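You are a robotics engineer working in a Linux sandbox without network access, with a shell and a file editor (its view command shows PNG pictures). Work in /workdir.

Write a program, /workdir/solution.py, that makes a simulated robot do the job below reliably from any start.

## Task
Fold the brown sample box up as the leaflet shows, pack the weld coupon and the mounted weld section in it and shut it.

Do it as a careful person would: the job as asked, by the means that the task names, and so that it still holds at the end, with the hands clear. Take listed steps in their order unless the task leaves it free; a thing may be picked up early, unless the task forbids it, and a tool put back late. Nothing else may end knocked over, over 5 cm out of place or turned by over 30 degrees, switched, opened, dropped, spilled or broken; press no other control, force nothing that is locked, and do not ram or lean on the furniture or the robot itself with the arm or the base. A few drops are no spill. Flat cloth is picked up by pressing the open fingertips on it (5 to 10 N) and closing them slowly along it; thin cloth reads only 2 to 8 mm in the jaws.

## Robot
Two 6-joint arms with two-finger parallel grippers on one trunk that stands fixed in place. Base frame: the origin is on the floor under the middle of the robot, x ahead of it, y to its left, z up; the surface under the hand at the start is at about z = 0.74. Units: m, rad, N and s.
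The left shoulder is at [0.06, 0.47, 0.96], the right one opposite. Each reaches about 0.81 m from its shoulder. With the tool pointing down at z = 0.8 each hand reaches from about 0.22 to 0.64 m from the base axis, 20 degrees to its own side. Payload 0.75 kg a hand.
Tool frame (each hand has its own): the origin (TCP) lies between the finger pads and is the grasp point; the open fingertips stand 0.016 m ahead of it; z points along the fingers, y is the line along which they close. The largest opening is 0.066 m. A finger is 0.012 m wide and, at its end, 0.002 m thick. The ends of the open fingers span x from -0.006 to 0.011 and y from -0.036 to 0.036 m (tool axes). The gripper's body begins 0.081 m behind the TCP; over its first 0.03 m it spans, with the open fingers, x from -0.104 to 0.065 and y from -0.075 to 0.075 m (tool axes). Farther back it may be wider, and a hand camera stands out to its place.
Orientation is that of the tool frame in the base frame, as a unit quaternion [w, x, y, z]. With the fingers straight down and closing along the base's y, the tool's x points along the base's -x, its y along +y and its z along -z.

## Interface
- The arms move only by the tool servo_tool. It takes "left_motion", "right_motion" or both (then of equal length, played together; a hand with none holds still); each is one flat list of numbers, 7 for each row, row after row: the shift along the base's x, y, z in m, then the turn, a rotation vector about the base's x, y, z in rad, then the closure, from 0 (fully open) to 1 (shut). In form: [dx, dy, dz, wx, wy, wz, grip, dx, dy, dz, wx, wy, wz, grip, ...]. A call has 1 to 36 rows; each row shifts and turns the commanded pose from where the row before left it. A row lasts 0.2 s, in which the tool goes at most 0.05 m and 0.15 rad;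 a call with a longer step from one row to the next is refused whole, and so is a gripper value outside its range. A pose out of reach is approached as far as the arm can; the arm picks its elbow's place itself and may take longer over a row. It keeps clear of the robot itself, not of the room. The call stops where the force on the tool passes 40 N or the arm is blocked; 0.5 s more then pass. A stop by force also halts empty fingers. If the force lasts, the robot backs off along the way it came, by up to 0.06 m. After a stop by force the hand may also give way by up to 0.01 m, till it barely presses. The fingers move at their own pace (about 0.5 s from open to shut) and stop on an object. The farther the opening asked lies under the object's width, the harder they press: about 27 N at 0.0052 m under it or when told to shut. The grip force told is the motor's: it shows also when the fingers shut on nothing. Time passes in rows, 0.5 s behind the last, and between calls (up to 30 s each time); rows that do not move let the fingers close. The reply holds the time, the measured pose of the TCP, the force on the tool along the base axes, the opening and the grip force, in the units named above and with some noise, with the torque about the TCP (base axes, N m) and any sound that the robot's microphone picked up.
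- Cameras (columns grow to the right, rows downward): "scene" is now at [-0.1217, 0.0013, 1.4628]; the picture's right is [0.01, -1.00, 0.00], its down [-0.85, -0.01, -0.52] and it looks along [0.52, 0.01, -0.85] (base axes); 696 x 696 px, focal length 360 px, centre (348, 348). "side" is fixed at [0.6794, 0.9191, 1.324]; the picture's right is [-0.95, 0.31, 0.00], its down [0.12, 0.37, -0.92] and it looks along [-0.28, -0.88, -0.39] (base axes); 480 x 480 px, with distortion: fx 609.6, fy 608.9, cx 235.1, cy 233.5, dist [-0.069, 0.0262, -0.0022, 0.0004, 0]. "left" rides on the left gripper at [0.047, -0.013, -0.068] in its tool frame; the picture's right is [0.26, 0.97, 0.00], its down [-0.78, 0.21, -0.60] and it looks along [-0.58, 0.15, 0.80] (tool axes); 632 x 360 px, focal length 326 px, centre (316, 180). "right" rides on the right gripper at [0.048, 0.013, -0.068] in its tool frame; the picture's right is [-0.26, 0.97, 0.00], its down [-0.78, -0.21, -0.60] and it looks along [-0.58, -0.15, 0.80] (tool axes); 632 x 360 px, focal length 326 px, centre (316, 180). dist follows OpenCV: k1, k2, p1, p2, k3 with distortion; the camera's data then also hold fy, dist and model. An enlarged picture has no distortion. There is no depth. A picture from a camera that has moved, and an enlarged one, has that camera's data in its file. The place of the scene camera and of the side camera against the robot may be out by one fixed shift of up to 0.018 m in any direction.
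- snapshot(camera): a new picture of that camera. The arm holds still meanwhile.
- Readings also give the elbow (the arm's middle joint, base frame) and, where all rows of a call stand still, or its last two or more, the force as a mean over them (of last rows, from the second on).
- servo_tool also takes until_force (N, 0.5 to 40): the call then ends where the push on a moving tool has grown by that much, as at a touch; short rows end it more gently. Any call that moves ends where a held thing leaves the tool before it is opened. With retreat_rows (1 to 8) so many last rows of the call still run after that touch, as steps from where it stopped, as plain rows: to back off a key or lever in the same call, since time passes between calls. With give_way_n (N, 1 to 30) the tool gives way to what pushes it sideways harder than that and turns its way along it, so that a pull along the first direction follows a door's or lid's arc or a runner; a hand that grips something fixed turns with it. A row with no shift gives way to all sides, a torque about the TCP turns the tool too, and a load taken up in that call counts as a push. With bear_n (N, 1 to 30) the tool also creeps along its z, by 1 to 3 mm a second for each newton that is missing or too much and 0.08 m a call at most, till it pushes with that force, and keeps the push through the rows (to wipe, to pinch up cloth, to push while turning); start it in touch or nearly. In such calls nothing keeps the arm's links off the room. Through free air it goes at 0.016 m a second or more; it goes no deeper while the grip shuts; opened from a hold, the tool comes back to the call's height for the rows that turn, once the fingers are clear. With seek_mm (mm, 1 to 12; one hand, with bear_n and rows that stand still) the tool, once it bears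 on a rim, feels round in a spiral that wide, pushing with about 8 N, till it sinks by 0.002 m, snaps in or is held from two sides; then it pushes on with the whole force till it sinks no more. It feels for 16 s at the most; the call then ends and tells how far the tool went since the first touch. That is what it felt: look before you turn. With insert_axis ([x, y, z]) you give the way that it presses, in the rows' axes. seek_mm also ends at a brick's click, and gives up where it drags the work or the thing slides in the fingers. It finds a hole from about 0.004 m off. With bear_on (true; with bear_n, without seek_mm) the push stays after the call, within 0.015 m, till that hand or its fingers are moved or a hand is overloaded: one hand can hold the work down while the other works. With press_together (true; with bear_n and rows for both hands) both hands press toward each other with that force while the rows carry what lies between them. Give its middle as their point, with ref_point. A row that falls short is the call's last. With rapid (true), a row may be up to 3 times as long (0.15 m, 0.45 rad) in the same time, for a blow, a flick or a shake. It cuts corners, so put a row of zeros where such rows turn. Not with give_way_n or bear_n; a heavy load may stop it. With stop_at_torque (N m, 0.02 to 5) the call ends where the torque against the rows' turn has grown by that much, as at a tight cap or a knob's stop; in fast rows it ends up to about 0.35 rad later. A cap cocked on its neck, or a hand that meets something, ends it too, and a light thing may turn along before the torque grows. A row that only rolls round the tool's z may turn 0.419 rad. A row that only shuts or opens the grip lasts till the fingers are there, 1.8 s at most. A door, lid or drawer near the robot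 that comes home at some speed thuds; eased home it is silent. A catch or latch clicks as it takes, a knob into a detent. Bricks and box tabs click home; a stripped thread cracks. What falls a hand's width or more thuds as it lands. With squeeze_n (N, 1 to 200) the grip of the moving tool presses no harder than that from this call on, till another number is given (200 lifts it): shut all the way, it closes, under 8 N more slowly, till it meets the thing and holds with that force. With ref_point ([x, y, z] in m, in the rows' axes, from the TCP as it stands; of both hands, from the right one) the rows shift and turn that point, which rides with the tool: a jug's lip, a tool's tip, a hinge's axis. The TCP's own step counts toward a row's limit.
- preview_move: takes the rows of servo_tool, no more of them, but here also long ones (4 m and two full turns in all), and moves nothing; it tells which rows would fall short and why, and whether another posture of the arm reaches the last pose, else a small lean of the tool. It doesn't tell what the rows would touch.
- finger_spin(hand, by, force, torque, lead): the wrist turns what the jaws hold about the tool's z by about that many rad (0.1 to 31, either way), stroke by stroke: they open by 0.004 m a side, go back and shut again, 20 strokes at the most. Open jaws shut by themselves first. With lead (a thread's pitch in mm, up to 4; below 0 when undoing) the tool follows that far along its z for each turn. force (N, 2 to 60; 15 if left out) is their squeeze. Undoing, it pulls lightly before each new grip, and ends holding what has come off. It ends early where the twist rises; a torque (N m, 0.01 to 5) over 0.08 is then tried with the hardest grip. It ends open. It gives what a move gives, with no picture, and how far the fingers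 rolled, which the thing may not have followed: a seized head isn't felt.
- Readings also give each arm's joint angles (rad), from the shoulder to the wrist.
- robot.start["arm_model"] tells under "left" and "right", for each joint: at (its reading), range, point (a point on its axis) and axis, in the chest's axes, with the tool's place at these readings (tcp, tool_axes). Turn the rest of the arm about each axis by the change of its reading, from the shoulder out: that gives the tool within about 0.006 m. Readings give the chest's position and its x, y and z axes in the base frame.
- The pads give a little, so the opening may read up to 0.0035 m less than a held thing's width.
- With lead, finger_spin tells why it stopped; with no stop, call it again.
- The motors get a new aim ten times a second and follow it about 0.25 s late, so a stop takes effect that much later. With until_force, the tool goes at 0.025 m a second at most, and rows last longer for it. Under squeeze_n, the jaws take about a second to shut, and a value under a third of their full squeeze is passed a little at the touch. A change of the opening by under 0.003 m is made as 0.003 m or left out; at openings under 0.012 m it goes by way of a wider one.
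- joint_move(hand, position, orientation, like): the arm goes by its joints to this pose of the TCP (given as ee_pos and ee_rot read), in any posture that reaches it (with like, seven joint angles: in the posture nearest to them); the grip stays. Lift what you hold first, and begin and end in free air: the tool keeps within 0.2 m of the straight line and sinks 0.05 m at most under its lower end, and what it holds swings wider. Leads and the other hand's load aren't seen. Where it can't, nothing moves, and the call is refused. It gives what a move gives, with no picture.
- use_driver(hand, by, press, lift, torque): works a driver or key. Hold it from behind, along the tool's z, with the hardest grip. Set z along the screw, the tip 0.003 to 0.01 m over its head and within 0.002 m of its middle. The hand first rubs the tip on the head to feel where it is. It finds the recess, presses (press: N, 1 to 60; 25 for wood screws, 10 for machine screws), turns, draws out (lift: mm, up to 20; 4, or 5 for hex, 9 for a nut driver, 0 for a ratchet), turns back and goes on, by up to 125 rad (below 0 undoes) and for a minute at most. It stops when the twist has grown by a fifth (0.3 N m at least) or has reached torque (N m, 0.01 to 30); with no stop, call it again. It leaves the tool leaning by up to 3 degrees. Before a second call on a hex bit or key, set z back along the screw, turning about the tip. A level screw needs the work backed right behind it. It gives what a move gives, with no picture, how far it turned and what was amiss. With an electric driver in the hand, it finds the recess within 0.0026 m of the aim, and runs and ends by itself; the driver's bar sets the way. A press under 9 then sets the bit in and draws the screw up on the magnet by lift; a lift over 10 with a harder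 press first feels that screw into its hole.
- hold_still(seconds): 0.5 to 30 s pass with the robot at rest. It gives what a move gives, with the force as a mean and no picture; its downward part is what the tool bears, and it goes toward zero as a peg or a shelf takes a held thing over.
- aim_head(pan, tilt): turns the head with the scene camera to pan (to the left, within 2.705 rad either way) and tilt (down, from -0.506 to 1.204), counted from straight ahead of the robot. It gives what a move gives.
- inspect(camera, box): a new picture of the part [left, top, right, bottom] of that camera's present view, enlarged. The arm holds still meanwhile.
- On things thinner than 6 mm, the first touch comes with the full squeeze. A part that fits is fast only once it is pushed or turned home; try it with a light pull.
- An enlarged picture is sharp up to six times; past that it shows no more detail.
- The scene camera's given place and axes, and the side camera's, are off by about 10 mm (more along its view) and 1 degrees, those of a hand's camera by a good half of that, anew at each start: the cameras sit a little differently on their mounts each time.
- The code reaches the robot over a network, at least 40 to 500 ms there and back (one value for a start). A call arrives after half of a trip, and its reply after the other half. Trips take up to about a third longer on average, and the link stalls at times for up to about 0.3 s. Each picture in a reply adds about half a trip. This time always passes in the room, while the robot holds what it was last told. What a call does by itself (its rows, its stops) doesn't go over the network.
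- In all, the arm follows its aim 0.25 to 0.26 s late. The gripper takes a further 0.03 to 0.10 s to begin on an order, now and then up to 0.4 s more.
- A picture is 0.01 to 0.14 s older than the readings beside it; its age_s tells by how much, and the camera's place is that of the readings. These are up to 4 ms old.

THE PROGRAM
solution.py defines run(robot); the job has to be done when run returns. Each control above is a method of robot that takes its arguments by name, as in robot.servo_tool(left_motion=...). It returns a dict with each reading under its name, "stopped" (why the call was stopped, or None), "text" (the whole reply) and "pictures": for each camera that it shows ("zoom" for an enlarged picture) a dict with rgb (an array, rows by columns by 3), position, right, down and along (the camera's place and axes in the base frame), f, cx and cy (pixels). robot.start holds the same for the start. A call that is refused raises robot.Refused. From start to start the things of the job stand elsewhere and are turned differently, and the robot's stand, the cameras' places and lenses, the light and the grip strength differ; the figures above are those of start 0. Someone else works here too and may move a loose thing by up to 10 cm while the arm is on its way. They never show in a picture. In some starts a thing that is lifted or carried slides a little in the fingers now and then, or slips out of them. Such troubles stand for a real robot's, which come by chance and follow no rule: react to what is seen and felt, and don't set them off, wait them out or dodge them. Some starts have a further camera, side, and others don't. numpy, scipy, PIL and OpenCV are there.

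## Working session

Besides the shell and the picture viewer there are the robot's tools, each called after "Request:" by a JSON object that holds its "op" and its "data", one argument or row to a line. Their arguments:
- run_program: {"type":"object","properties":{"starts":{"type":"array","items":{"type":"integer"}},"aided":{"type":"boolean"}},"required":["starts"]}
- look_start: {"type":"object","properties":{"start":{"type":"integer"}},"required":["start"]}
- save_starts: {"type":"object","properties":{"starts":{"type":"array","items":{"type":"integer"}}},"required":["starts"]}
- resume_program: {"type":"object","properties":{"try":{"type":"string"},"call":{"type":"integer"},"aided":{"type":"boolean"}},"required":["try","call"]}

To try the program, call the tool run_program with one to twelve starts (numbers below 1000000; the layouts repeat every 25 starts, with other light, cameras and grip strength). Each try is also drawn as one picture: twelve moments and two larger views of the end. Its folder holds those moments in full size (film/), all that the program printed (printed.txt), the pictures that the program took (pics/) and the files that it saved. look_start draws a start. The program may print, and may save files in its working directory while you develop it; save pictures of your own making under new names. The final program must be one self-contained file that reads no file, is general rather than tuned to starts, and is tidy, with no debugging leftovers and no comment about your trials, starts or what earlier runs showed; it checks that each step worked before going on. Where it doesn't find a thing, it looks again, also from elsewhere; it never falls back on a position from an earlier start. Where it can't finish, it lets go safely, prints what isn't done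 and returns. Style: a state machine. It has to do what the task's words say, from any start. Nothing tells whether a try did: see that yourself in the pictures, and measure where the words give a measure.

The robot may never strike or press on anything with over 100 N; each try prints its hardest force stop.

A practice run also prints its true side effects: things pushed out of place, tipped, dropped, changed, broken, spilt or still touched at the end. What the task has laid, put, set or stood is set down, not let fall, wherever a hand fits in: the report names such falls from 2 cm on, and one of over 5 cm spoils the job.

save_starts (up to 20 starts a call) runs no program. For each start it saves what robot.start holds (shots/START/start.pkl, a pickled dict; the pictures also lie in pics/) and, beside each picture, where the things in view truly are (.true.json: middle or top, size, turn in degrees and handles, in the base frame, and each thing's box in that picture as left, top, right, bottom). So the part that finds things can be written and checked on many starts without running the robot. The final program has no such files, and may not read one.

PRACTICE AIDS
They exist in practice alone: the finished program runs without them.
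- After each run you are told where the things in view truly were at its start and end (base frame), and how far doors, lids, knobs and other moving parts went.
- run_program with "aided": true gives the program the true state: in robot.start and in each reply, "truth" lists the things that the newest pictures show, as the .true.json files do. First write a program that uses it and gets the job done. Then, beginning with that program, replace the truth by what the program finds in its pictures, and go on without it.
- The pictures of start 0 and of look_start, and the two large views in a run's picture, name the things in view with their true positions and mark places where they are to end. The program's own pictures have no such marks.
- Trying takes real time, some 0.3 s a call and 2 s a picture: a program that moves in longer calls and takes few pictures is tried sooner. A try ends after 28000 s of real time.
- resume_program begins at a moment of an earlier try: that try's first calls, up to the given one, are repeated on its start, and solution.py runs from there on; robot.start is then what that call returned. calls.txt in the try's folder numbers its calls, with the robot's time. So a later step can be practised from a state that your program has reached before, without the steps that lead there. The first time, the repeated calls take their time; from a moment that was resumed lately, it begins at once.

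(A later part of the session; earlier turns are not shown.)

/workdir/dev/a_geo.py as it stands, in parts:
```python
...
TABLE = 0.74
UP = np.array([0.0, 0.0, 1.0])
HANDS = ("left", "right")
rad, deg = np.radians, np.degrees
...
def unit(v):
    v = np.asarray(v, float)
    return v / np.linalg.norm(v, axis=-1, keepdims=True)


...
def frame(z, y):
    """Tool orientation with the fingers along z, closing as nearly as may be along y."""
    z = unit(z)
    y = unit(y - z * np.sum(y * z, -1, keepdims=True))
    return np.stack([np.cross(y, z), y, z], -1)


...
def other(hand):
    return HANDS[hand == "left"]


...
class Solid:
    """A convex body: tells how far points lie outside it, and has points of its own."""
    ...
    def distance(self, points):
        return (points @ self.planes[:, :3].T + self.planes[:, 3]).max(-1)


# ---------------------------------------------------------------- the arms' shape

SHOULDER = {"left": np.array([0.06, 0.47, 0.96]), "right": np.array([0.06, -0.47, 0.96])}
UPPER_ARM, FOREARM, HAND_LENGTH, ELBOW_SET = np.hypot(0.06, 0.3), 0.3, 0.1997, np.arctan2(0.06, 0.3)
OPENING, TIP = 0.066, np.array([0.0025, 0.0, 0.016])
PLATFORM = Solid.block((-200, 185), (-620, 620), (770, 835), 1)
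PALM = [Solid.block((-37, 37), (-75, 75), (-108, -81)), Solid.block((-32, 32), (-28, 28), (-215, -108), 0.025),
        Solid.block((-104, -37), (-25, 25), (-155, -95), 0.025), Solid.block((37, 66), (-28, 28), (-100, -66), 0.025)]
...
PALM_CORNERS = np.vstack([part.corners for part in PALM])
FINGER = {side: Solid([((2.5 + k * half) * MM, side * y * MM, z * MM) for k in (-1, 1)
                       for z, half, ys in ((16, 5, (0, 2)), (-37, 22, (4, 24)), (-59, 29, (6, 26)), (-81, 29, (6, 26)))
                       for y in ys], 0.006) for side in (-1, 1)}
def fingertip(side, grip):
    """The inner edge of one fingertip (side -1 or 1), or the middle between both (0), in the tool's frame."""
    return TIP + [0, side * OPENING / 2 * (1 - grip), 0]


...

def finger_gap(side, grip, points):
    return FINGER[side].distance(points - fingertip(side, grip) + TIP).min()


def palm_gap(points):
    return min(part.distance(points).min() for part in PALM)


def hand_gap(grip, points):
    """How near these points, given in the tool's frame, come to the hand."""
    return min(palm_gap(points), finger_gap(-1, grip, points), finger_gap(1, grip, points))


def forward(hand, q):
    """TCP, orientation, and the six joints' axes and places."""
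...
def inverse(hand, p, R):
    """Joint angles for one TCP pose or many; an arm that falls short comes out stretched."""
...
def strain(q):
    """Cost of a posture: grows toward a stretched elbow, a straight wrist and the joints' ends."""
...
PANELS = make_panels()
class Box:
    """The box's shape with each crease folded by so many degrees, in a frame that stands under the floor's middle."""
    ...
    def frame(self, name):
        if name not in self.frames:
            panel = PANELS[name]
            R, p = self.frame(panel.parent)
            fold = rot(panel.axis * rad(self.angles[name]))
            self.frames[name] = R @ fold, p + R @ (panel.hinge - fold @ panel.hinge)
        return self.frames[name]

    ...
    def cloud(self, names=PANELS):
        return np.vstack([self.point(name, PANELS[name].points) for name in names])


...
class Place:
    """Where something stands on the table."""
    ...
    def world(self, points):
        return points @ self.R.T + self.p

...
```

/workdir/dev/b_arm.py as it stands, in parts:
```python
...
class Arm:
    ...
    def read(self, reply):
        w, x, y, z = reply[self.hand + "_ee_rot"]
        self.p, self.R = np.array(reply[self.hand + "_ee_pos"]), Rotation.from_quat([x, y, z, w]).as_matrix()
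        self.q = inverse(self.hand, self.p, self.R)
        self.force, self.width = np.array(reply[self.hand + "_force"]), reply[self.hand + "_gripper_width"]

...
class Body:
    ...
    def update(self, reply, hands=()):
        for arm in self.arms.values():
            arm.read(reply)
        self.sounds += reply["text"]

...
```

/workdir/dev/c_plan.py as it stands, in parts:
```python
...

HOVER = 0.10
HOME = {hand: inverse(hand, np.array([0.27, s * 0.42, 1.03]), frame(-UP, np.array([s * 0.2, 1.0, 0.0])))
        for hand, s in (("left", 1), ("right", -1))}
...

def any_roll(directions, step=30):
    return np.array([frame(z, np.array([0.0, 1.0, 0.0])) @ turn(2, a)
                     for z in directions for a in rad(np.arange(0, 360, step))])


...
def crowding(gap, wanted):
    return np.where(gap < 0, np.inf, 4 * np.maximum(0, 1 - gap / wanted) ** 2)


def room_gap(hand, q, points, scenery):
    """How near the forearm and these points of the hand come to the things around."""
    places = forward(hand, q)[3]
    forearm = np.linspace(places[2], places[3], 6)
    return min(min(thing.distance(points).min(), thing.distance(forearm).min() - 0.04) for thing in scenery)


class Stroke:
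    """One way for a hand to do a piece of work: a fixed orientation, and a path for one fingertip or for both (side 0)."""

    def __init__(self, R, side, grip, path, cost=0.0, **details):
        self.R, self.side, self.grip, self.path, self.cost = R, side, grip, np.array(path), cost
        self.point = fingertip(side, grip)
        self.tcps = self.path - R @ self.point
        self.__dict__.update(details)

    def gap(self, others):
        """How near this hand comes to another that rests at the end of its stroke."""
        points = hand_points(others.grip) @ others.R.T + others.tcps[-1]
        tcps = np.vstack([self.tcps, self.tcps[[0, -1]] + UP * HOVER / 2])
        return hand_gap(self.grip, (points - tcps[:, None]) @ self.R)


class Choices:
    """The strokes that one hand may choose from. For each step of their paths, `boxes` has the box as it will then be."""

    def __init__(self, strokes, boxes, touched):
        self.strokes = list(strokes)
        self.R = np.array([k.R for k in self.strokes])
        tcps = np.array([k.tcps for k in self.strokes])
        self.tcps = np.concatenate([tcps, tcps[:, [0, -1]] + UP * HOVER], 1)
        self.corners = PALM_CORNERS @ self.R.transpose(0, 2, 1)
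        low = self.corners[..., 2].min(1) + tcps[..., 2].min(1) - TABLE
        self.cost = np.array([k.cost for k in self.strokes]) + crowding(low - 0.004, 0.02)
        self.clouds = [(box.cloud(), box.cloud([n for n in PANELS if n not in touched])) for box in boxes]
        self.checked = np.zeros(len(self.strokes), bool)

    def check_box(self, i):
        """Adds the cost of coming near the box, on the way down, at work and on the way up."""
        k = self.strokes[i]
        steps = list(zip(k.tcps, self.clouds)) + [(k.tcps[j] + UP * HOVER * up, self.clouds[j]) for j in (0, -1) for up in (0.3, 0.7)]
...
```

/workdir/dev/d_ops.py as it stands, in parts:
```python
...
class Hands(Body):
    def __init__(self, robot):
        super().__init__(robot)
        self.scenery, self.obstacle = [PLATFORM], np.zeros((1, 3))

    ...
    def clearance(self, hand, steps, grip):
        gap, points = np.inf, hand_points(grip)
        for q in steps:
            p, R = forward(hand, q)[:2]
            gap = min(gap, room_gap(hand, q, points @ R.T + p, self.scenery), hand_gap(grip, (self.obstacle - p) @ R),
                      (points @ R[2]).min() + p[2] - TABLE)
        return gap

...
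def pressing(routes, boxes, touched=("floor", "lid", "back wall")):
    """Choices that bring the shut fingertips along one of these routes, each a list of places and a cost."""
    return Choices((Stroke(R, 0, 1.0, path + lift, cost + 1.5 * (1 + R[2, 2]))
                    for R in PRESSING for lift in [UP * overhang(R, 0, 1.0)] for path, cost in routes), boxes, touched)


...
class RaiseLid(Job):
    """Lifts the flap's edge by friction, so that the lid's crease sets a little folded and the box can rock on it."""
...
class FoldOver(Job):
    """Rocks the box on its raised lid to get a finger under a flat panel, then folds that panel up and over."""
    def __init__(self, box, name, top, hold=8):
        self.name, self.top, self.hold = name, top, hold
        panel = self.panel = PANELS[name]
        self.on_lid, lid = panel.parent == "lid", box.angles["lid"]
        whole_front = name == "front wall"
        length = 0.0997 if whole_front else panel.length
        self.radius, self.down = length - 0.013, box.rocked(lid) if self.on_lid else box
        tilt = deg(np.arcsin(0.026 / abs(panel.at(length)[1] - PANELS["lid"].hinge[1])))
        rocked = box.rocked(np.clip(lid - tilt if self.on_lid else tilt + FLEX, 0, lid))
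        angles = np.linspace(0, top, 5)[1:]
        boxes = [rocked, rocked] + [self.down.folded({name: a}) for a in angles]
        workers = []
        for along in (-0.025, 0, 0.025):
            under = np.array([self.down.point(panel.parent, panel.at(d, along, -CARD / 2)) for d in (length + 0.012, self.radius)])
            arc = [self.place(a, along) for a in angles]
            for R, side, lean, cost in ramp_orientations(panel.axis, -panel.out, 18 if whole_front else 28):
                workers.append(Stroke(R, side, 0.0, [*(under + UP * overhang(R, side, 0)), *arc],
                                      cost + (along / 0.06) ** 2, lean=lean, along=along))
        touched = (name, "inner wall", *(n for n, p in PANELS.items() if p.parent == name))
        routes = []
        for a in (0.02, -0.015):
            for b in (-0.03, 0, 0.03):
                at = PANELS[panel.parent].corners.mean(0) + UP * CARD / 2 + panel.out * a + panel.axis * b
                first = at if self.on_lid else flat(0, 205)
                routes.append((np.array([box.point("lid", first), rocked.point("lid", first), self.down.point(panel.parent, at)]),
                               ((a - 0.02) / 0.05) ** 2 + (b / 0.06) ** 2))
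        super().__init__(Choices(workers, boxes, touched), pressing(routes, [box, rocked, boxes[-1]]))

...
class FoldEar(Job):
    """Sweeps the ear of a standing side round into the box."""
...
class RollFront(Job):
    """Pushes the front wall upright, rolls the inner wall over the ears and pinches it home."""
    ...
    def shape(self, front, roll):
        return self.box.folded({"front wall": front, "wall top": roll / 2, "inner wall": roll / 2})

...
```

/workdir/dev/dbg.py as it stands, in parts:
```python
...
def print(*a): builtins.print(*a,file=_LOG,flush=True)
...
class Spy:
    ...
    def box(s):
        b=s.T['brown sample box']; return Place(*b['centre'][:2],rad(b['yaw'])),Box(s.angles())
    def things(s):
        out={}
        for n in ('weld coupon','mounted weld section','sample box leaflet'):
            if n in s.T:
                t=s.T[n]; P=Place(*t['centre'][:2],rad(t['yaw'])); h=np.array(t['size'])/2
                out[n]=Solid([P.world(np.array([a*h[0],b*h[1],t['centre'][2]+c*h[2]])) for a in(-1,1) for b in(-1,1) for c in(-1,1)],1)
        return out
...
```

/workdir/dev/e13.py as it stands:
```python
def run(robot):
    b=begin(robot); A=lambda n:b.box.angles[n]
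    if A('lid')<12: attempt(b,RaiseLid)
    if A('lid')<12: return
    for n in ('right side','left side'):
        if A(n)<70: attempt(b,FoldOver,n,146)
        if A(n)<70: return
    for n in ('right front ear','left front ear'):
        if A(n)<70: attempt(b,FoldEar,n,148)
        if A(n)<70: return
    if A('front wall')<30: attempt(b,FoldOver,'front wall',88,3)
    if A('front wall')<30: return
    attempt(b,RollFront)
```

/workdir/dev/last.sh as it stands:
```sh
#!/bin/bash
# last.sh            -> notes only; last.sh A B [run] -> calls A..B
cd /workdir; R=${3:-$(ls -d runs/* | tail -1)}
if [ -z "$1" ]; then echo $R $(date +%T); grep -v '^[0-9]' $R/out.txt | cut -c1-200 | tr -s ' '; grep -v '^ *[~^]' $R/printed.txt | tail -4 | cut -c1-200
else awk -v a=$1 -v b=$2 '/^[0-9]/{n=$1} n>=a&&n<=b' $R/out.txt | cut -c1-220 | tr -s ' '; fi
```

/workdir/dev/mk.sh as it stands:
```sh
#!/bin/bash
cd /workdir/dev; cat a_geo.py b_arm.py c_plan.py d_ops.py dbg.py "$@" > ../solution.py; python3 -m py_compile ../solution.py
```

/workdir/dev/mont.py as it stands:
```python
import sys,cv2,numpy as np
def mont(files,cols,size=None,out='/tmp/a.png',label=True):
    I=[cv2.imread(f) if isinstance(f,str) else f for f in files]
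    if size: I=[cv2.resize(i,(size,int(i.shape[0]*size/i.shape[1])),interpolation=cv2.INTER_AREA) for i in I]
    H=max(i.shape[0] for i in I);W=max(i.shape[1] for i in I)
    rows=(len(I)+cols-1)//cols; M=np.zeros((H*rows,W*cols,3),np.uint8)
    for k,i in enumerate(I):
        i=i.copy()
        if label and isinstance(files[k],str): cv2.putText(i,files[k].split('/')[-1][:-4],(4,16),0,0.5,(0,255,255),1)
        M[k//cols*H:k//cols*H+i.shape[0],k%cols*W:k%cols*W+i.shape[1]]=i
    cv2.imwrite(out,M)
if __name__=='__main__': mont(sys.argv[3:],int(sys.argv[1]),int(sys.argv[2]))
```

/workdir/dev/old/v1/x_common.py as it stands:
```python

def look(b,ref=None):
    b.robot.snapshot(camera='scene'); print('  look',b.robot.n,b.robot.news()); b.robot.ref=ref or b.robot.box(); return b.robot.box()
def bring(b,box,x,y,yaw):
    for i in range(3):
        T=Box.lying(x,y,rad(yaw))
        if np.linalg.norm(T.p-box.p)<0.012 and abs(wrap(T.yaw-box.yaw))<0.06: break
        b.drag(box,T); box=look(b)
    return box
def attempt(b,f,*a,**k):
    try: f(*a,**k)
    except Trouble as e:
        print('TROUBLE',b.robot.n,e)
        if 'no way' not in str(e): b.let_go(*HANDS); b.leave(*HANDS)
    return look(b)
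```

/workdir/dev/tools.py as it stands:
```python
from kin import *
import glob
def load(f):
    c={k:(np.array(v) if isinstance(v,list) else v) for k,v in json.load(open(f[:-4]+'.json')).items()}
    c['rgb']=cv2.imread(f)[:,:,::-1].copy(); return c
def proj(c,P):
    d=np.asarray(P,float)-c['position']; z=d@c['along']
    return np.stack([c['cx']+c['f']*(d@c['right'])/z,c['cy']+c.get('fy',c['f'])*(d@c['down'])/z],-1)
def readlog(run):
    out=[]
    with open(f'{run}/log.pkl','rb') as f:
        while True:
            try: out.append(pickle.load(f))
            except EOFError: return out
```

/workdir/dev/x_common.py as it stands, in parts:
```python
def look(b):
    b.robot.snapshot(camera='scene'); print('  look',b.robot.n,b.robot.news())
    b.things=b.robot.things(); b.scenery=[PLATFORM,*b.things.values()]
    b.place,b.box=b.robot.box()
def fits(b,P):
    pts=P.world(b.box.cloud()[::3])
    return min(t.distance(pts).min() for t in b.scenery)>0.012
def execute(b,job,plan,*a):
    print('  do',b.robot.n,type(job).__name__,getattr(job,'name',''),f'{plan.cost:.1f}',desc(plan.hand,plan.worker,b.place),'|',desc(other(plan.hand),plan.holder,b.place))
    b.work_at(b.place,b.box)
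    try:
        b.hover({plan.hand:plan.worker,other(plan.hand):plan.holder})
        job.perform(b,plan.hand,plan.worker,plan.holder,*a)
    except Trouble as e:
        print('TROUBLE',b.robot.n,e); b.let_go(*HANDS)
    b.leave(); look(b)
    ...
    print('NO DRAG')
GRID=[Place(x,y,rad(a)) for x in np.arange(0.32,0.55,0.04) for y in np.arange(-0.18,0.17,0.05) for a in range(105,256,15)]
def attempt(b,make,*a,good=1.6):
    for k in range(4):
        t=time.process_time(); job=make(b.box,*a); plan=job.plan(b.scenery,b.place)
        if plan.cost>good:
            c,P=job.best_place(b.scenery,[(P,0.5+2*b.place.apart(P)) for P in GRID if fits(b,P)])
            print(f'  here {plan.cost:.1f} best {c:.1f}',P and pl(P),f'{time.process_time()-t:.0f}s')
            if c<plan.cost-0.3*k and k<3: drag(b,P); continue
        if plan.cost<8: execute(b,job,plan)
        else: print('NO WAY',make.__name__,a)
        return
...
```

```bash
cd /workdir/dev; python3 - <<'E'
s=open('c_plan.py').read()
a=s.index('def room_gap(')
s=s[:a]+'''def room_gap(hand, q, points, scenery):
    """How near the forearm and these points of the hand come to the things around."""
    return min(min(thing.distance(points).min(), thing.distance(forearm(hand, q)).min() - 0.04) for thing in scenery)


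def forearm(hand, q):
    return np.linspace(*forward(hand, q)[3][2:4], 6)


class Stroke:
    """One way for a hand to do a piece of work: a fixed orientation, and a path for one fingertip or for both (side 0)."""

    def __init__(self, R, side, grip, path, cost=0.0, **details):
        self.R, self.side, self.grip, self.path, self.cost = R, side, grip, np.array(path), cost
        self.point = fingertip(side, grip)
        self.tcps = self.path - R @ self.point
        self.__dict__.update(details)


class Choices:
    """The strokes that one hand may choose from. For each step of their paths, `boxes` has the box as it will then be."""

    def __init__(self, strokes, boxes, touched):
        self.strokes = list(strokes)
        self.R = np.array([k.R for k in self.strokes])
        tcps = np.array([k.tcps for k in self.strokes])
        self.tcps = np.concatenate([tcps, tcps[:, [0, -1]] + UP * HOVER], 1)
        self.corners = (hand_corners(self.strokes[0].grip) @ self.R.transpose(0, 2, 1)).astype(np.float32)
        low = self.corners[:, :len(PALM_CORNERS), 2].min(1) + tcps[..., 2].min(1) - TABLE
        self.cost = np.array([k.cost for k in self.strokes]) + crowding(low - 0.004, 0.02)
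        self.clouds = [(box.cloud(), box.cloud([n for n in PANELS if n not in touched])) for box in boxes]
        self.checked = np.zeros(len(self.strokes), bool)

    def extent(self, directions, steps, which=slice(None)):
        """How far the hand reaches in each direction during these steps."""
        directions = directions.T.astype(np.float32)
        return (self.corners[which] @ directions).max(1) + (self.tcps[which][:, steps].astype(np.float32) @ directions).max(1)

    def check_box(self, i):
        """Adds the cost of coming near the box, on the way down, at work and on the way up, and returns it."""
        k = self.strokes[i]
        steps = list(zip(k.tcps, self.clouds)) + [(k.tcps[j] + UP * HOVER * up, self.clouds[j]) for j in (0, -1) for up in (0.3, 0.7)]
        whole, rest = (np.vstack([(clouds[n] - tcp) @ k.R for tcp, clouds in steps]) for n in (0, 1))
        whole, rest = (cloud[(abs(cloud - [-0.02, 0, -0.07]) < [0.11, 0.1, 0.1]).all(1)] for cloud in (whole, rest))
        finger = min(finger_gap(side, k.grip, rest if k.side in (0, side) else whole) for side in (-1, 1))
        extra = crowding(palm_gap(whole) - 0.003, 0.02) + crowding(finger - 0.002, 0.008)
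        self.cost[i] += extra
        self.checked[i] = True
        return extra

    def costs(self, hand, places, scenery):
        """The cost of each stroke with the box at each of these places in turn, and the joint angles along it."""
        cost = self.cost.copy()
        tcps = np.stack([place.world(self.tcps) for place in places], 1)
        R = (np.array([place.R for place in places]) @ self.R[:, None])[:, :, None]
        wrists = tcps - R[..., 2] * HAND_LENGTH - SHOULDER[hand]
        cost[np.sum(wrists * wrists, -1).max((1, 2)) > (UPPER_ARM + FOREARM) ** 2] = np.inf
        near = cost < WORST
        q = np.zeros(tcps.shape[:3] + (6,))
        q[near] = inverse(hand, tcps[near], R[near])
        strains = strain(q[near]).max(1)
        cost[near] += np.maximum(strains[:, :-2].max(1), 0.3 * strains[:, -2:].max(1))
        cost[np.ptp(q[..., 3:], axis=(1, 2)).max(1) > 2.4] = np.inf
        near, gap = cost < WORST, np.inf
        for place in places:
            for thing in scenery:
                directions, extent = thing.facing(place.p + UP * (TABLE + 0.1))
                apart = place.p @ directions.T - extent - self.extent(-directions @ place.R, slice(None), near)
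                gap = np.minimum(gap, apart.max(1))
        cost[near] += crowding(gap - 0.006, 0.025)
        return cost, q


class Plan:
    def __init__(self, cost=np.inf, hand=None, worker=None, holder=None):
        self.cost, self.hand, self.worker, self.holder = cost, hand, worker, holder


class Job:
    """A piece of work for a working hand and a holding hand, planned in the box's frame.

    Each of the phases names the steps of the worker's and of the holder's path that take place at the same time.
    """

    def __init__(self, workers, holders, phases=((slice(None), slice(None)),)):
        self.workers, self.holders = workers, holders
        gaps = np.inf
        for steps, held in phases:
            reach = holders.extent(-AROUND, held)
            gaps = np.minimum(gaps, [-(reach + row).min(1) for row in workers.extent(AROUND, steps)])
        self.together = crowding(gaps - 0.008, 0.025).astype(np.float32)

    def plan(self, scenery, *places, limit=None):
        """The best pair of strokes; the cost is infinite where there is none under the limit."""
        best, limit = Plan(), limit or WORST
        for hand in HANDS:
            work, joints = self.workers.costs(hand, places, scenery)
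            if work.min() >= limit:
                continue
            hold, held = self.holders.costs(other(hand), places, scenery)
            rows, columns = np.flatnonzero(work < limit - hold.min()), np.flatnonzero(hold < limit - work.min())
            total = self.together[np.ix_(rows, columns)] + work[rows, None] + hold[columns]
            while total.size and total.min() < limit:
                row, column = np.unravel_index(total.argmin(), total.shape)
                i, j = rows[row], columns[column]
                if not self.workers.checked[i]:
                    total[row] += self.workers.check_box(i)
                elif not self.holders.checked[j]:
                    total[:, column] += self.holders.check_box(j)
                elif arms_clear({hand: joints[i], other(hand): held[j]}, scenery):
                    limit = total[row, column]
                    best = Plan(limit, hand, self.workers.strokes[i], self.holders.strokes[j])
                else:
                    total[row, column] = np.inf
        return best

    def best_place(self, scenery, choices):
        """Of these places, each with a cost of its own, the one where the job goes best even if the box ends up a little off."""
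        best = (WORST, None)
        for place, extra in sorted(choices, key=lambda choice: choice[1]):
            if extra >= best[0]:
                break
            cost = self.plan(scenery, place, limit=best[0] - extra).cost
            for shift in ((0.01, 0, 0.04), (-0.01, 0, -0.04), (0, 0.012, -0.04), (0, -0.012, 0.04)):
                if cost + extra < best[0]:
                    off = Place(*(np.r_[place.p[:2], place.yaw] + shift))
                    cost = max(cost, self.plan(scenery, off, limit=best[0] - extra).cost)
            if cost + extra < best[0]:
                best = (cost + extra, place)
        return best


def arms_clear(joints, scenery):
    """Whether the forearms keep off each other and off the things around."""
    left, right = (np.vstack([forearm(hand, q) for q in joints[hand][[0, -1], [0, -3]]]) for hand in HANDS)
    return (np.linalg.norm(left[:, None] - right, axis=-1).min() > 0.11
            and min(thing.distance(np.vstack([left, right])).min() for thing in scenery) > 0.05)
'''
s=s.replace('HOVER = 0.10\n','HOVER, WORST = 0.10, 8.0\n')
s=s.replace('''def any_roll(''','''AROUND = np.array([[np.cos(e) * np.cos(a), np.cos(e) * np.sin(a), np.sin(e)]
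                   for e in rad(np.arange(-48, 49, 12)) for a in rad(np.arange(0, 360, 12))])


def any_roll(''')
open('c_plan.py','w').write(s)

s=open('a_geo.py').read()
s=s.replace('''        return (points @ self.planes[:, :3].T + self.planes[:, 3]).max(-1)
''','''        return (points @ self.planes[:, :3].T + self.planes[:, 3]).max(-1)

    def facing(self, point):
        """Directions in which it may be parted from something about this point, and how far it reaches in each."""
        normals = self.planes[self.planes[:, :3] @ point + self.planes[:, 3] > -0.25, :3]
        normals = normals[normals[:, 2] > -0.5]
        between = [a * k + b * (1 - k) for i, a in enumerate(normals) for b in normals[:i] if a @ b > -0.5 for k in (0.25, 0.5, 0.75)]
        directions = unit([*normals, *between])
        return directions, (self.corners @ directions.T).max(0)
''')
s=s.replace('''def finger_gap(side, grip, points):
    return FINGER[side].distance(points - fingertip(side, grip) + TIP).min()''','''def hand_corners(grip):
    return np.vstack([PALM_CORNERS, *(FINGER[side].corners + fingertip(side, grip) - TIP for side in (-1, 1))])


def finger_gap(side, grip, points):
    return FINGER[side].distance(points - fingertip(side, grip) + TIP).min(initial=1)''')
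s=s.replace("return min(part.distance(points).min() for part in PALM)","return min(part.distance(points).min(initial=1) for part in PALM)")
open('a_geo.py','w').write(s)

s=open('d_ops.py').read()
s=s.replace('''        for along in (-0.025, 0, 0.025):
            under''','''        for along in (-0.03, 0, 0.03):
            under''')
s=s.replace('''        for a in (0.02, -0.015):
            for b in (-0.03, 0, 0.03):''','''        for a in (0.015, -0.03):
            for b in (-0.035, 0, 0.035):''').replace("((a - 0.02) / 0.05) ** 2 + (b / 0.06) ** 2","((a - 0.015) / 0.07) ** 2 + (b / 0.07) ** 2")
s=s.replace('''pressing(routes, [box, rocked, boxes[-1]]))''','''pressing(routes, [box, rocked, boxes[-1]]),
                         (([0, 1, -2], slice(None)), (slice(0, -2), [2])))''')
open('d_ops.py','w').write(s)
E
cat > scan.py <<'E'
"""scan.py : cost of each job over box poses"""
import sys,time,pickle,multiprocessing as mp
src=''.join(open(f'/workdir/dev/{f}.py').read() for f in ('a_geo','b_arm','c_plan','d_ops')); exec(src)
def jobs():
    A={}; J={}
    def add(n,f,after): J[n]=(f,dict(A)); A.update(after)
    add('lid',lambda b:RaiseLid(b),{'lid':22})
    add('Rs',lambda b:FoldOver(b,'right side',146),{})
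    add('Ls',lambda b:FoldOver(b,'left side',146),{'left side':86,'right side':86})
    add('Rfe',lambda b:FoldEar(b,'right front ear',148),{})
    add('Lfe',lambda b:FoldEar(b,'left front ear',148),{'left front ear':87,'right front ear':87})
    add('fw',lambda b:FoldOver(b,'front wall',88),{'front wall':50})
    add('roll',lambda b:RollFront(b),{'front wall':90,'wall top':90,'inner wall':90,'left side':90,'right side':90,'left front ear':90,'right front ear':90})
    add('Rbe',lambda b:FoldEar(b,'right back ear',148),{})
    add('Lbe',lambda b:FoldEar(b,'left back ear',148),{'left back ear':87,'right back ear':87})
    add('Rw',lambda b:FoldOver(b,'right wing',140),{})
    add('Lw',lambda b:FoldOver(b,'left wing',140),{'left wing':80,'right wing':80})
    add('fl',lambda b:FoldOver(b,'flap',150),{'flap':90})
    return J
XS=np.arange(0.30,0.55,0.04); YS=np.arange(-0.20,0.21,0.05); YAWS=np.arange(105,256,15)
def one(n):
    f,A=jobs()[n]; t=time.time(); job=f(Box(A)); t1=time.time()-t
    out=[]
    for x in XS:
        out.append(f'{n:4}{x*100:.0f} '+' '.join(''.join('.' if p.cost>=4 else (str(int(p.cost)) if p.hand=='right' else 'abcd'[int(p.cost)]) for y in YS for p in [job.plan([PLATFORM],Place(x,y,rad(a)),limit=4)]) for a in YAWS))
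    return '\n'.join(out)+f'  {len(job.workers.strokes)}x{len(job.holders.strokes)} {t1:.0f}s {time.time()-t:.0f}s'
if __name__=='__main__':
    print('      ',*[f'{y:<9}' for y in YAWS])
    with mp.Pool(2) as p:
        for r in p.imap(one,sys.argv[1:] or list(jobs())): print(r,flush=True)
E
export OMP_NUM_THREADS=1 OPENBLAS_NUM_THREADS=1; time python3 scan.py Rs Ls Rw fl
```

```text
       105       120       135       150       165       180       195       210       225       240       255      
Rs  30 ......... ......... ......... ......... ......... ......... ......... ......... ......... .....2111 ....11000
Rs  34 ......... ......... ......... ......... ......... ......... ......... ......... ......322 .....3200 ....21110
Rs  38 ......... ddd...... ccbbcc... ......... ......... ......... ......... ......... ......311 ......111 ......100
Rs  42 bbccc.... bbbbbc... bbbbbab.. .ddddd... ......... ......... ......... ........3 .......32 .......11 .......21
Rs  46 baaabb... caaaabc.. bbbaabd.. dbbbccd.. ..d...... ......... ......... ......... ........3 ......... .......23
Rs  50 .aaaacd.. .baaab... .baaac... .bbbbc... .bbbbc... .dcbbc... ...dd.... ......... ......... ......... .........
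Rs  54 .cbabb... .cbabd... .cbbcd... .cbbcc... .dbbcd... ..ccc.... ...dd.... ......... ......... ......... .........  132x2664 1s 6s
Ls  30 ......... ......... ......... ......... ......... .....ddb. ...dbbbbc .cbbbbabb caaaaaaab aaaaaaaad aaaaabb..
Ls  34 ......... ......... ......... ......... ......... .......d. ....dcbbc .dcbbaaab dbaaaaaac baaaaaab. aaabbac..
Ls  38 ......... ......... .....3... ....222.. ......... ......... .....ddd. ..ddbbbb. .bbbaaaad caaaaab.. aaaaac...
Ls  42 ....32223 ...222223 ....1011. ....22... ......... ......... ......... ....dcbb. .dbbaaac. .bbaabc.. baabc....
Ls  46 ...111012 ..300001. ...2011.. ......... ......... ......... ......... ......d.. ..dcbbc.. .dcbbc... .cbc.....
Ls  50 ..201001. ...10011. ....22... ......... ......... ......... ......... ......... ....dd... ...c..... ..d......
Ls  54 ...10112. ...2111.. ......... ......... ......... ......... ......... ......... ......... ......... .........  132x2664 1s 6s
Rw  30 ......... ......... ......... ......... ......... ......... ......... ......333 .....2101 ....31000 ....10000
Rw  34 ......... ......... ......... ......... ......... ......... ......... .......33 .....3210 .....2100 ....31001
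Rw  38 ......... ......... ......... ......... ......... ......... ......... ......331 ......221 ......211 .....3113
Rw  42 ......... ......... ......... ......... ......... ......... ......dcd .......3d .......22 ......33. .........
Rw  46 bbaaaaaab ......... ......... ......... ......... ......bbc .......bb ........3 ........3 ......... .........
Rw  50 baaaaaaaa .ccbbbaaa ...cd...d ......... .....bbbc .....dbab .......bb ......... ......... ......... .........
Rw  54 caaaaaaaa .bbbaaaaa ...bcccbb ...dbbbbb .....aaaa ......bbb .......d. ......... ......... ......... .........  132x2664 1s 5s
fl  30 ......... ......... ......... ......... ......... .....2211 .....2111 .....2111 .....2111 .....223. .........
fl  34 ......... ......... ......... ......... .....2222 .....2111 .....2111 .....3211 .....3211 ......... .........
fl  38 ......... ......... ......... ......... .....1111 .....3111 ......211 ......221 ......322 ......... .........
fl  42 ......... ......... ......... ....21111 .....1111 ......111 ......311 .......21 ......... ......... .........
fl  46 ......... ......... ....32222 .....1111 .....3111 ......311 .......22 ........3 ......... ......... .........
fl  50 ......... ......... ....21111 .....1111 ......111 .......11 ........2 ......... ......... ......... .........
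fl  54 ......... ...322222 ....21111 .....2111 .......11 .......32 ......... ......... ......... ......... .........  132x2664 1s 4s
real	0m12.204s
user	0m21.001s
sys	0m1.149s
```

```bash
cd /workdir/dev; cat > top.py <<'E'
import sys,cv2,numpy as np
from tools import load,proj
from mont import mont
def top(f,z=0.74,s=500):
    c=load(f); X,Y=np.meshgrid(np.linspace(0.95,0.05,int(.9*s)),np.linspace(0.7,-0.7,int(1.4*s)),indexing='ij')
    u=proj(c,np.stack([X,Y,X*0+z],-1)).astype(np.float32); I=cv2.remap(c['rgb'][:,:,::-1].copy(),u[...,0],u[...,1],1)
    for x in np.arange(.1,.95,.1):
        for y in np.arange(-.6,.7,.1): cv2.circle(I,(int((0.7-y)*s),int((0.95-x)*s)),1,(0,255,255),-1)
        cv2.putText(I,f'{x:.1f}',(0,int((0.95-x)*s)+4),0,.4,(0,255,255))
    for y in np.arange(-.6,.7,.2): cv2.putText(I,f'{y:.1f}',(int((0.7-y)*s)-10,I.shape[0]-3),0,.4,(0,255,255))
    return I
if __name__=='__main__': mont([top(f) for f in sys.argv[1:]],min(2,len(sys.argv)-1))
E
python3 top.py $(ls ../runs/024_start10/pics/*scene.png | sed -n 2p)
```

```text
(no output)
```

View /tmp/a.png

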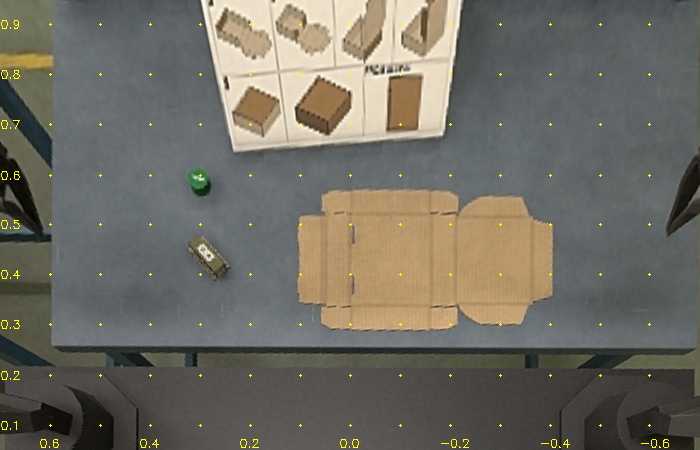

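```bash
cd /workdir/dev; python3 - <<'E'
s=open('c_plan.py').read()
s=s.replace('''def room_gap(hand, q, points, scenery):
    """How near the forearm and these points of the hand come to the things around."""
    return min(min(thing.distance(points).min(), thing.distance(forearm(hand, q)).min() - 0.04) for thing in scenery)


def forearm(hand, q):
    return np.linspace(*forward(hand, q)[3][2:4], 6)
''','''def forearm(hand, q):
    return np.linspace(*forward(hand, q)[3][2:4], 6)


class Room:
    """The table's edges, each an outward normal and an offset, and the things that stand around."""

    def __init__(self, edges=((0, 0, -1),), things=()):
        self.edges, self.things = np.array(edges, float), [PLATFORM, *things]

    def inside(self, points):
        """How far these points lie within the table's edges."""
        return -(points[..., :2] @ self.edges[:, :2].T + self.edges[:, 2]).max(-1)

    def gap(self, points):
        return min(thing.distance(points).min() for thing in self.things)
''')
s=s.replace('''        self.checked = np.zeros(len(self.strokes), bool)
''','''        self.checked = np.zeros(len(self.strokes), bool)
        self.paths = np.array([k.path for k in self.strokes])
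''')
s=s.replace("def costs(self, hand, places, scenery):","def costs(self, hand, places, room):")
s=s.replace('''        near, gap = cost < WORST, np.inf
        for place in places:
            for thing in scenery:''','''        near, gap = cost < WORST, np.inf
        paths = self.paths[near]
        for place in places:
            gap = np.minimum(gap, np.where(paths[..., 2] < TABLE + 0.012, room.inside(place.world(paths)) - 0.01, 1).min(1))
            for thing in room.things:''')
s=s.replace('''        self.together = crowding(gaps - 0.008, 0.025).astype(np.float32)

    def plan(self, scenery, *places, limit=None):
        """The best pair of strokes; the cost is infinite where there is none under the limit."""
        best, limit = Plan(), limit or WORST
        for hand in HANDS:
            work, joints = self.workers.costs(hand, places, scenery)
''','''        self.together = crowding(gaps - 0.008, 0.025).astype(np.float32)
        cloud = np.vstack([whole for whole, _ in workers.clouds + holders.clouds])
        self.sweep = cloud[np.unique((cloud / 0.012).round(), axis=0, return_index=True)[1]]

    def standing(self, room, place):
        """The cost of the box itself standing here."""
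        return crowding(room.gap(place.world(self.sweep)) - 0.002, 0.012) + crowding(room.inside(place.p) - 0.03, 0.05)

    def plan(self, room, *places, limit=WORST):
        """The best pair of strokes; the cost is infinite where there is none under the limit."""
        best, standing = Plan(), max(self.standing(room, place) for place in places)
        for hand in HANDS if standing < limit else ():
            work, joints = self.workers.costs(hand, places, room)
            work += standing
''')
s=s.replace("self.holders.costs(other(hand), places, scenery)","self.holders.costs(other(hand), places, room)")
s=s.replace("held[j]}, scenery)","held[j]}, room)")
s=s.replace("def best_place(self, scenery, choices):","def best_place(self, room, choices):").replace("self.plan(scenery, ","self.plan(room, ")
s=s.replace("def arms_clear(joints, scenery):","def arms_clear(joints, room):")
s=s.replace('''    return (np.linalg.norm(left[:, None] - right, axis=-1).min() > 0.11
            and min(thing.distance(np.vstack([left, right])).min() for thing in scenery) > 0.05)''','''    return np.linalg.norm(left[:, None] - right, axis=-1).min() > 0.11 and room.gap(np.vstack([left, right])) > 0.05''')
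assert 'scenery' not in s
open('c_plan.py','w').write(s)
s=open('d_ops.py').read()
s=s.replace("self.scenery, self.obstacle = [PLATFORM], np.zeros((1, 3))","self.room, self.obstacle = Room(), np.zeros((1, 3))")
s=s.replace('''            gap = min(gap, room_gap(hand, q, points @ R.T + p, self.scenery), hand_gap(grip, (self.obstacle - p) @ R),
                      (points @ R[2]).min() + p[2] - TABLE)''','''            gap = min(gap, self.room.gap(points @ R.T + p), self.room.gap(forearm(hand, q)) - 0.04,
                      hand_gap(grip, (self.obstacle - p) @ R), (points @ R[2]).min() + p[2] - TABLE)''')
open('d_ops.py','w').write(s)
s=open('dbg.py').read()
s+='''def leaflet(a,b):
    a,b=np.array([*a,TABLE]),np.array([*b,TABLE]); n=unit(np.cross(UP,b-a))
    return Solid([p+n*d+UP*h for p in (a,b) for d,h in ((0,0),(0.08,0.265),(0.193,0),(0.1,0.265))],1)
def room10(things=()): return Room([(-1,0,0.255),(0,1,-0.59)],[leaflet((0.645,0.235),(0.68,-0.19)),*things])
'''
open('dbg.py','w').write(s)
s=open('x_common.py').read()
s=s.replace("b.scenery=[PLATFORM,*b.things.values()]","b.room=room10([t for n,t in b.things.items() if 'leaflet' not in n])").replace("b.scenery","b.room")
s=s[:s.index('def fits')]+s[s.index('def execute'):]
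s=s.replace(" if fits(b,P)","").replace("np.arange(0.32,0.55,0.04) for y in np.arange(-0.18,0.17,0.05) for a in range(105,256,15)","np.arange(0.30,0.55,0.02) for y in np.arange(-0.2,0.21,0.04) for a in range(105,256,10)")
open('x_common.py','w').write(s)
s=open('scan.py').read()
s=s.replace("exec(src)","exec(src); d=open('/workdir/dev/dbg.py').read(); exec(d[d.index('def leaflet'):]); ROOM=room10()").replace("job.plan([PLATFORM],","job.plan(ROOM,").replace("XS=np.arange(0.30,0.55,0.04)","XS=np.arange(0.32,0.53,0.025)")
s=s.replace("    return '\\n'.join(out)","    out=[o for o in out if set(o[7:])!={'.',' '}]\n    return '\\n'.join(out)").replace("{x*100:.0f}","{x*1000:.0f}").replace("o[7:]","o[8:]").replace("print('      ',","print('       ',")
open('scan.py','w').write(s)
E
export OMP_NUM_THREADS=1 OPENBLAS_NUM_THREADS=1; time python3 scan.py Rs Ls fw Rw Lw fl
```

```text
        105       120       135       150       165       180       195       210       225       240       255      
Rs  445 ......... ......... ......... dcddccd.. ......... ......... ......... ......... ......... ......... .........
Rs  470 ......... ......... cabbd.... cbbbcd... .cccdd... ......... ......... ......... ......... ......... .........
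Rs  495 ......... ......... ......... ......... .bc...... .dbbcc... ...d..... ......... ......... ......... .........
Rs  520 ......... ......... ......... ......... ......... ..d...... ......... ......... ......... ......... .........  132x2664 1s 3s
Ls  345 ......... ......... ......... ......... ......... .......d. ......... ......... ......... ......... .........
Ls  370 ......... ......... ......... ......... ......... ......... .....ddc. ...dcccc. ......... ......... .........
Ls  395 ......... ......... ......... ......... ......... ......... ......dd. ...dcbbb. .dbbc.... c........ .........
Ls  420 ......... ......... ......... ......... ......... ......... ......... ....dcbc. .d....... ......... .........
Ls  470 ......... ......... ....3.... ......... ......... ......... ......... ......... ......... ......... .........  132x2664 1s 2s
fw  320 ......... ......... ......... ......... ......... bbbbbbbc. cccccccd. ......... ......... ......... .........
fw  345 ......... ......... ......... ......... ......... aaaaaaaa. aaaaaaabd ......... ......... ......... .........
fw  370 ......... ......... ......... ......... ......... aaaaaaab. aaaaaaab. aaaaaaab. ......... ......... .........
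fw  395 ......... ......... ......... ......... aaaaaaab. aaaaaaab. aaaaaaac. aaaaaaab. cccccd... ......... .........
fw  420 ......... ......... ......... ......... aaaaaabc. aaaaaaac. aaaaaaac. aaaaaaab. aa....... ......... .........
fw  445 ......... ......... ......... aaaaaac.. aaaaaaa.. aaaaaabd. aaaaaacd. aaab..... ba....... ......... .........
fw  470 ......... ......... .dcc..... baaaabd.. aaaaaab.. aaaaaab.. aaaaaab.. aaa...... b........ ......... .........
fw  495 ......... ......... ......... cbc...... baaaaac.. aaaaabc.. aaaab.... aa....... b........ ......... .........
fw  520 ......... ......... ......... ......... .aabd.... caaaabd.. caa...... ba....... c........ ......... .........  234x2664 1s 6s
Rw  320 ......... ......... ......... ......... ......... ......... ......... .......32 .....3211 .....3111 ....2123.
Rw  345 ......... ......... ......... ......... ......... ......... ......... .......33 .....3211 .....33.. .........
Rw  370 ......... ......... ......... ......... ......... ......... ......... ......333 ......211 ......... .........
Rw  395 ......... ......... ......... ......... ......... ......... ......... ......3c1 ......... ......... .........
Rw  420 ......... ......... ......... ......... ......... ......... ......dcd ......... ......... ......... .........
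Rw  445 ......... ......... ......... ......... ......... ......ddd ......cbb ......... ......... ......... .........
Rw  470 ......... ......... ......... ......... ......... .....dbbb .......bc ......... ......... ......... .........
Rw  495 ......... .ddccccbb ...d..... ......... .....cccc .....dbab ......... ......... ......... ......... .........
Rw  520 caaaaaaaa .cbbbaaaa ..cbccdcd ...cbbcc. ....dbaaa ......bbb ......... ......... ......... ......... .........  132x2664 0s 5s
Lw  320 ......... ......... ......... ......... ......... ......... ......... ........d .......bb ....dbbbb ..dbbbc..
Lw  345 ......... ......... ......... ......... ......... ......... ......... ......... .......db .....dd.. .........
Lw  395 ......... ......... ......... ......... .....2133 ......... ......... ......... ......... ......... .........
Lw  420 ......... ......... ......... ......... .....212. ......... ......... ......... ......... ......... .........
Lw  445 ......... ......... ......... ....10111 .....22.. ......... ......... ......... ......... ......... .........
Lw  470 ......... ......... ...200111 ....20012 ......... ......... ......... ......... ......... ......... .........
Lw  495 ......... ..3111111 ...200011 ....20112 ......... ......... ......... ......... ......... ......... .........
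Lw  520 .10000000 ..1000000 ...200012 ....3112. ......... ......... ......... ......... ......... ......... .........  132x2664 1s 3s
fl  320 ......... ......... ......... ......... ......... .....2211 .....2111 .....2211 .....3111 ......3.. .........
fl  345 ......... ......... ......... ......... ......... .....2111 .....2101 .....3211 .....3211 ......... .........
fl  370 ......... ......... ......... ......... .....2111 .....3111 ......201 ......211 ......322 ......... .........
fl  395 ......... ......... ......... ......... .....1111 ......111 ......211 ......221 ......... ......... .........
fl  420 ......... ......... ......... .....3333 .....1111 ......111 ......311 .......21 ......... ......... .........
fl  445 ......... ......... ......... ....31111 .....3111 ......211 .......22 .......3. ......... ......... .........
fl  470 ......... ......... ......... .....1111 ......111 ......311 .......32 ......... ......... ......... .........
fl  495 ......... ......... ....32333 .....1111 ......111 .......11 ........2 ......... ......... ......... .........
fl  520 ......... ......... ....11113 .....1112 ......211 .......21 ......... ......... ......... ......... .........  132x2664 0s 4s
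real	0m14.057s
user	0m23.314s
sys	0m1.062s
```

```bash
cd /workdir/dev; sed -i '1i import os\nos.environ["OPENBLAS_NUM_THREADS"]="1"' x_common.py; sed -i '1,2d' x_common.py; ./mk.sh x_common.py e13.py; time python3 fake.py 10 0.337 0.007 181 >/dev/null; grep -v '^[0-9]' /tmp/fake/out.txt | head -5
```

```text
  look 2 box=(337,7,181.0,0)
  do 2 RaiseLid  0.2 r dir-90 tilt12 q[26 22 128 24 27 4] | l dir90 tilt30 q[-59 54 67 -26 35 -101]
TROUBLE 16 the lid's edge slipped off the fingertip
  look 20 
real	0m1.034s
user	0m0.975s
sys	0m0.181s
```

Request:
{"op": "resume_program", "data": {
  "try": "024_start10",
  "call": 48,
  "aided": true
}}

```text
start 10: the program ran to its end; ended at 528 s after 178 calls; force stops 0; side effects: none; picture: runs/025_start10/film.png
truly, at the start (base frame, m): brown sample box middle [0.433, -0.084, 0.741], turned 180.0 degrees; weld coupon middle [0.434, 0.28, 0.749], turned 43.0 degrees; brown sample box inside top [0.433, -0.085, 0.743], turned 180.0 degrees; mounted weld section middle [0.581, 0.296, 0.749], turned -99.0 degrees; brown sample box right side middle [0.317, -0.084, 0.741], turned to 0.0 degrees (shut 90.0, open 0.0); brown sample box right back ear middle [0.318, -0.189, 0.741], turned to 0.0 degrees (shut 90.0, open 0.0); brown sample box right front ear middle [0.318, 0.024, 0.741], turned to -0.0 degrees (shut 90.0, open 0.0); brown sample box back wall middle [0.433, -0.19, 0.741], turned to -0.0 degrees (shut 90.0, open 0.0); brown sample box front wall middle [0.433, 0.022, 0.741], turned to -0.0 degrees (shut 90.0, open 0.0); brown sample box wall top middle [0.433, 0.049, 0.741], turned to -0.0 degrees (shut 90.0, open 0.0); brown sample box inner wall middle [0.433, 0.076, 0.741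], turned to 0.0 degrees (shut 90.0, open 0.0); brown sample box right lid wing middle [0.328, -0.293, 0.741], turned to 0.0 degrees (shut 90.0, open 0.0); brown sample box left side middle [0.549, -0.084, 0.741], turned to 0.0 degrees (shut 90.0, open 0.0); brown sample box lid middle [0.433, -0.29, 0.741], turned to 0.0 degrees (shut 90.0, open 0.0); brown sample box left back ear middle [0.549, -0.189, 0.741], turned to 0.0 degrees (shut 90.0, open 0.0); brown sample box left front ear middle [0.549, 0.024, 0.741], turned to -0.0 degrees (shut 90.0, open 0.0)
truly, at the end (base frame, m): brown sample box middle [0.435, -0.05, 0.742], turned 174.0 degrees; weld coupon middle [0.434, 0.28, 0.749], turned 43.0 degrees; brown sample box inside top [0.435, -0.052, 0.743], turned 174.0 degrees; mounted weld section middle [0.581, 0.296, 0.749], turned -99.0 degrees; brown sample box lid flap middle [0.404, -0.337, 0.808], turned to 1.0 degrees (shut 90.0, open 0.0); brown sample box right lid wing middle [0.308, -0.241, 0.772], turned to 0.2 degrees (shut 90.0, open 0.0); brown sample box lid middle [0.413, -0.249, 0.771], turned to 22.7 degrees (shut 90.0, open 0.0); brown sample box right back ear middle [0.329, -0.144, 0.765], turned to -1.3 degrees (shut 90.0, open 0.0); brown sample box left lid wing middle [0.518, -0.264, 0.772], turned to 0.1 degrees (shut 90.0, open 0.0); brown sample box back wall middle [0.424, -0.155, 0.742], turned to -0.1 degrees (shut 90.0, open 0.0); brown sample box right front ear middle [0.353, 0.067, 0.765], turned to 1.5 degrees (shut 90.0, open 0.0); brown sample box left back ear middle [0.525, -0.164, 0.765], turned to -21.4 degrees (shut 90.0, open 0.0)
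truly, parts that move: brown sample box right side turns from 90 (shut) to 0 (open) degrees: 0 at the start, 0 to 138.6 on the way, 82.1 at the end; brown sample box right back ear turns from 90 (shut) to 0 (open) degrees: 0 at the start, -8.4 to 0.3 on the way, -1.3 at the end; brown sample box right front ear turns from 90 (shut) to 0 (open) degrees: -0 at the start, -8.4 to 11.1 on the way, 1.5 at the end; brown sample box back wall turns from 90 (shut) to 0 (open) degrees: -0 at the start, -2.5 to 1.5 on the way, -0.1 at the end; brown sample box front wall turns from 90 (shut) to 0 (open) degrees: -0 at the start, -5.8 to 0.1 on the way, 0 at the end; brown sample box wall top turns from 90 (shut) to 0 (open) degrees: -0 at the start, -0.3 to 1.5 on the way, -0.3 at the end; brown sample box inner wall turns from 90 (shut) to 0 (open) degrees: 0 at the start, 0 to 2.9 on the way, 0.9 at the end; brown sample box right lid wing turns from 90 (shut) to 0 (open) degrees: 0 at the start, 0 to 0.2 on the way, 0.2 at the end
```

```bash
/workdir/dev/last.sh
```

```text
runs/025_start10 01:15:36
 look 2 fl=1.2 lid=22.1 box=(337,7,-179.0,0)
 here inf best 2.7 (480,-120,165) 7s
 do 2 Drag 5.1 l dir150 tilt42 q[-66 35 115 104 24 -158] | r dir0 tilt0 q[53 39 92 0 49 -128]
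 look 18 lid=21.1 box=(480,-113,163.0,0)
 do 18 FoldOver right side 1.4 l dir180 tilt42 q[-71 50 78 57 40 -5] | r dir-30 tilt15 q[17 31 103 17 54 54]
 look 50 Rs=82.0 Ls=1.4 box=(483,-113,163.0,0)
 here inf best 2.3 (380,-40,215) 5s
 do 50 Drag 3.9 l dir150 tilt30 q[-51 66 43 3 42 28] | r dir0 tilt0 q[29 44 81 0 55 16]
 look 64 lid=22.4 Rs=81.0 box=(403,-35,-154.0,0)
 here 4.2 best 1.9 (380,-40,215) 4s
 do 64 Drag 0.0 l dir0 tilt0 q[-59 55 60 0 65 95] | r dir0 tilt0 q[40 56 58 0 66 74]
 look 78 box=(385,-43,-148.0,0)
 here 2.2 best 1.8 (380,-40,215) 3s
 do 78 FoldOver left side 2.2 l dir30 tilt50 q[-29 64 53 -53 73 -139] | r dir-150 tilt15 q[28 35 94 13 39 -105]
 look 111 lid=20.3 Lbe=-21.4 Lfe=-21.4 Ls=89.3 box=(384,-44,-148.0,0)
 here inf best 1.1 (420,-40,175) 9s
 do 111 Drag 0.0 l dir0 tilt0 q[-62 55 59 0 66 86] | r dir0 tilt0 q[41 54 62 0 64 69]
 look 125 lid=22.6 box=(396,-55,-162.0,0)
 here inf best 1.0 (420,-40,175) 8s
 do 125 Drag 0.0 l dir0 tilt0 q[-60 57 56 0 67 102] | r dir0 tilt0 q[38 49 72 0 59 80]
 look 140 box=(397,-52,-170.0,0)
 here inf best 1.0 (420,-40,175) 8s
 do 140 Drag 0.0 l dir0 tilt0 q[-59 55 59 0 66 111] | r dir0 tilt0 q[39 46 77 0 57 89]
 look 155 box=(418,-42,-180.0,0)
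 do 155 FoldEar right front ear 0.5 l dir0 tilt12 q[-58 37 89 -12 60 -131] | r dir-60 tilt30 q[35 49 79 37 56 -14]
 look 178 Rfe=1.5 Rbe=-1.3 Rs=82.1 box=(435,-50,174.0,0)
```

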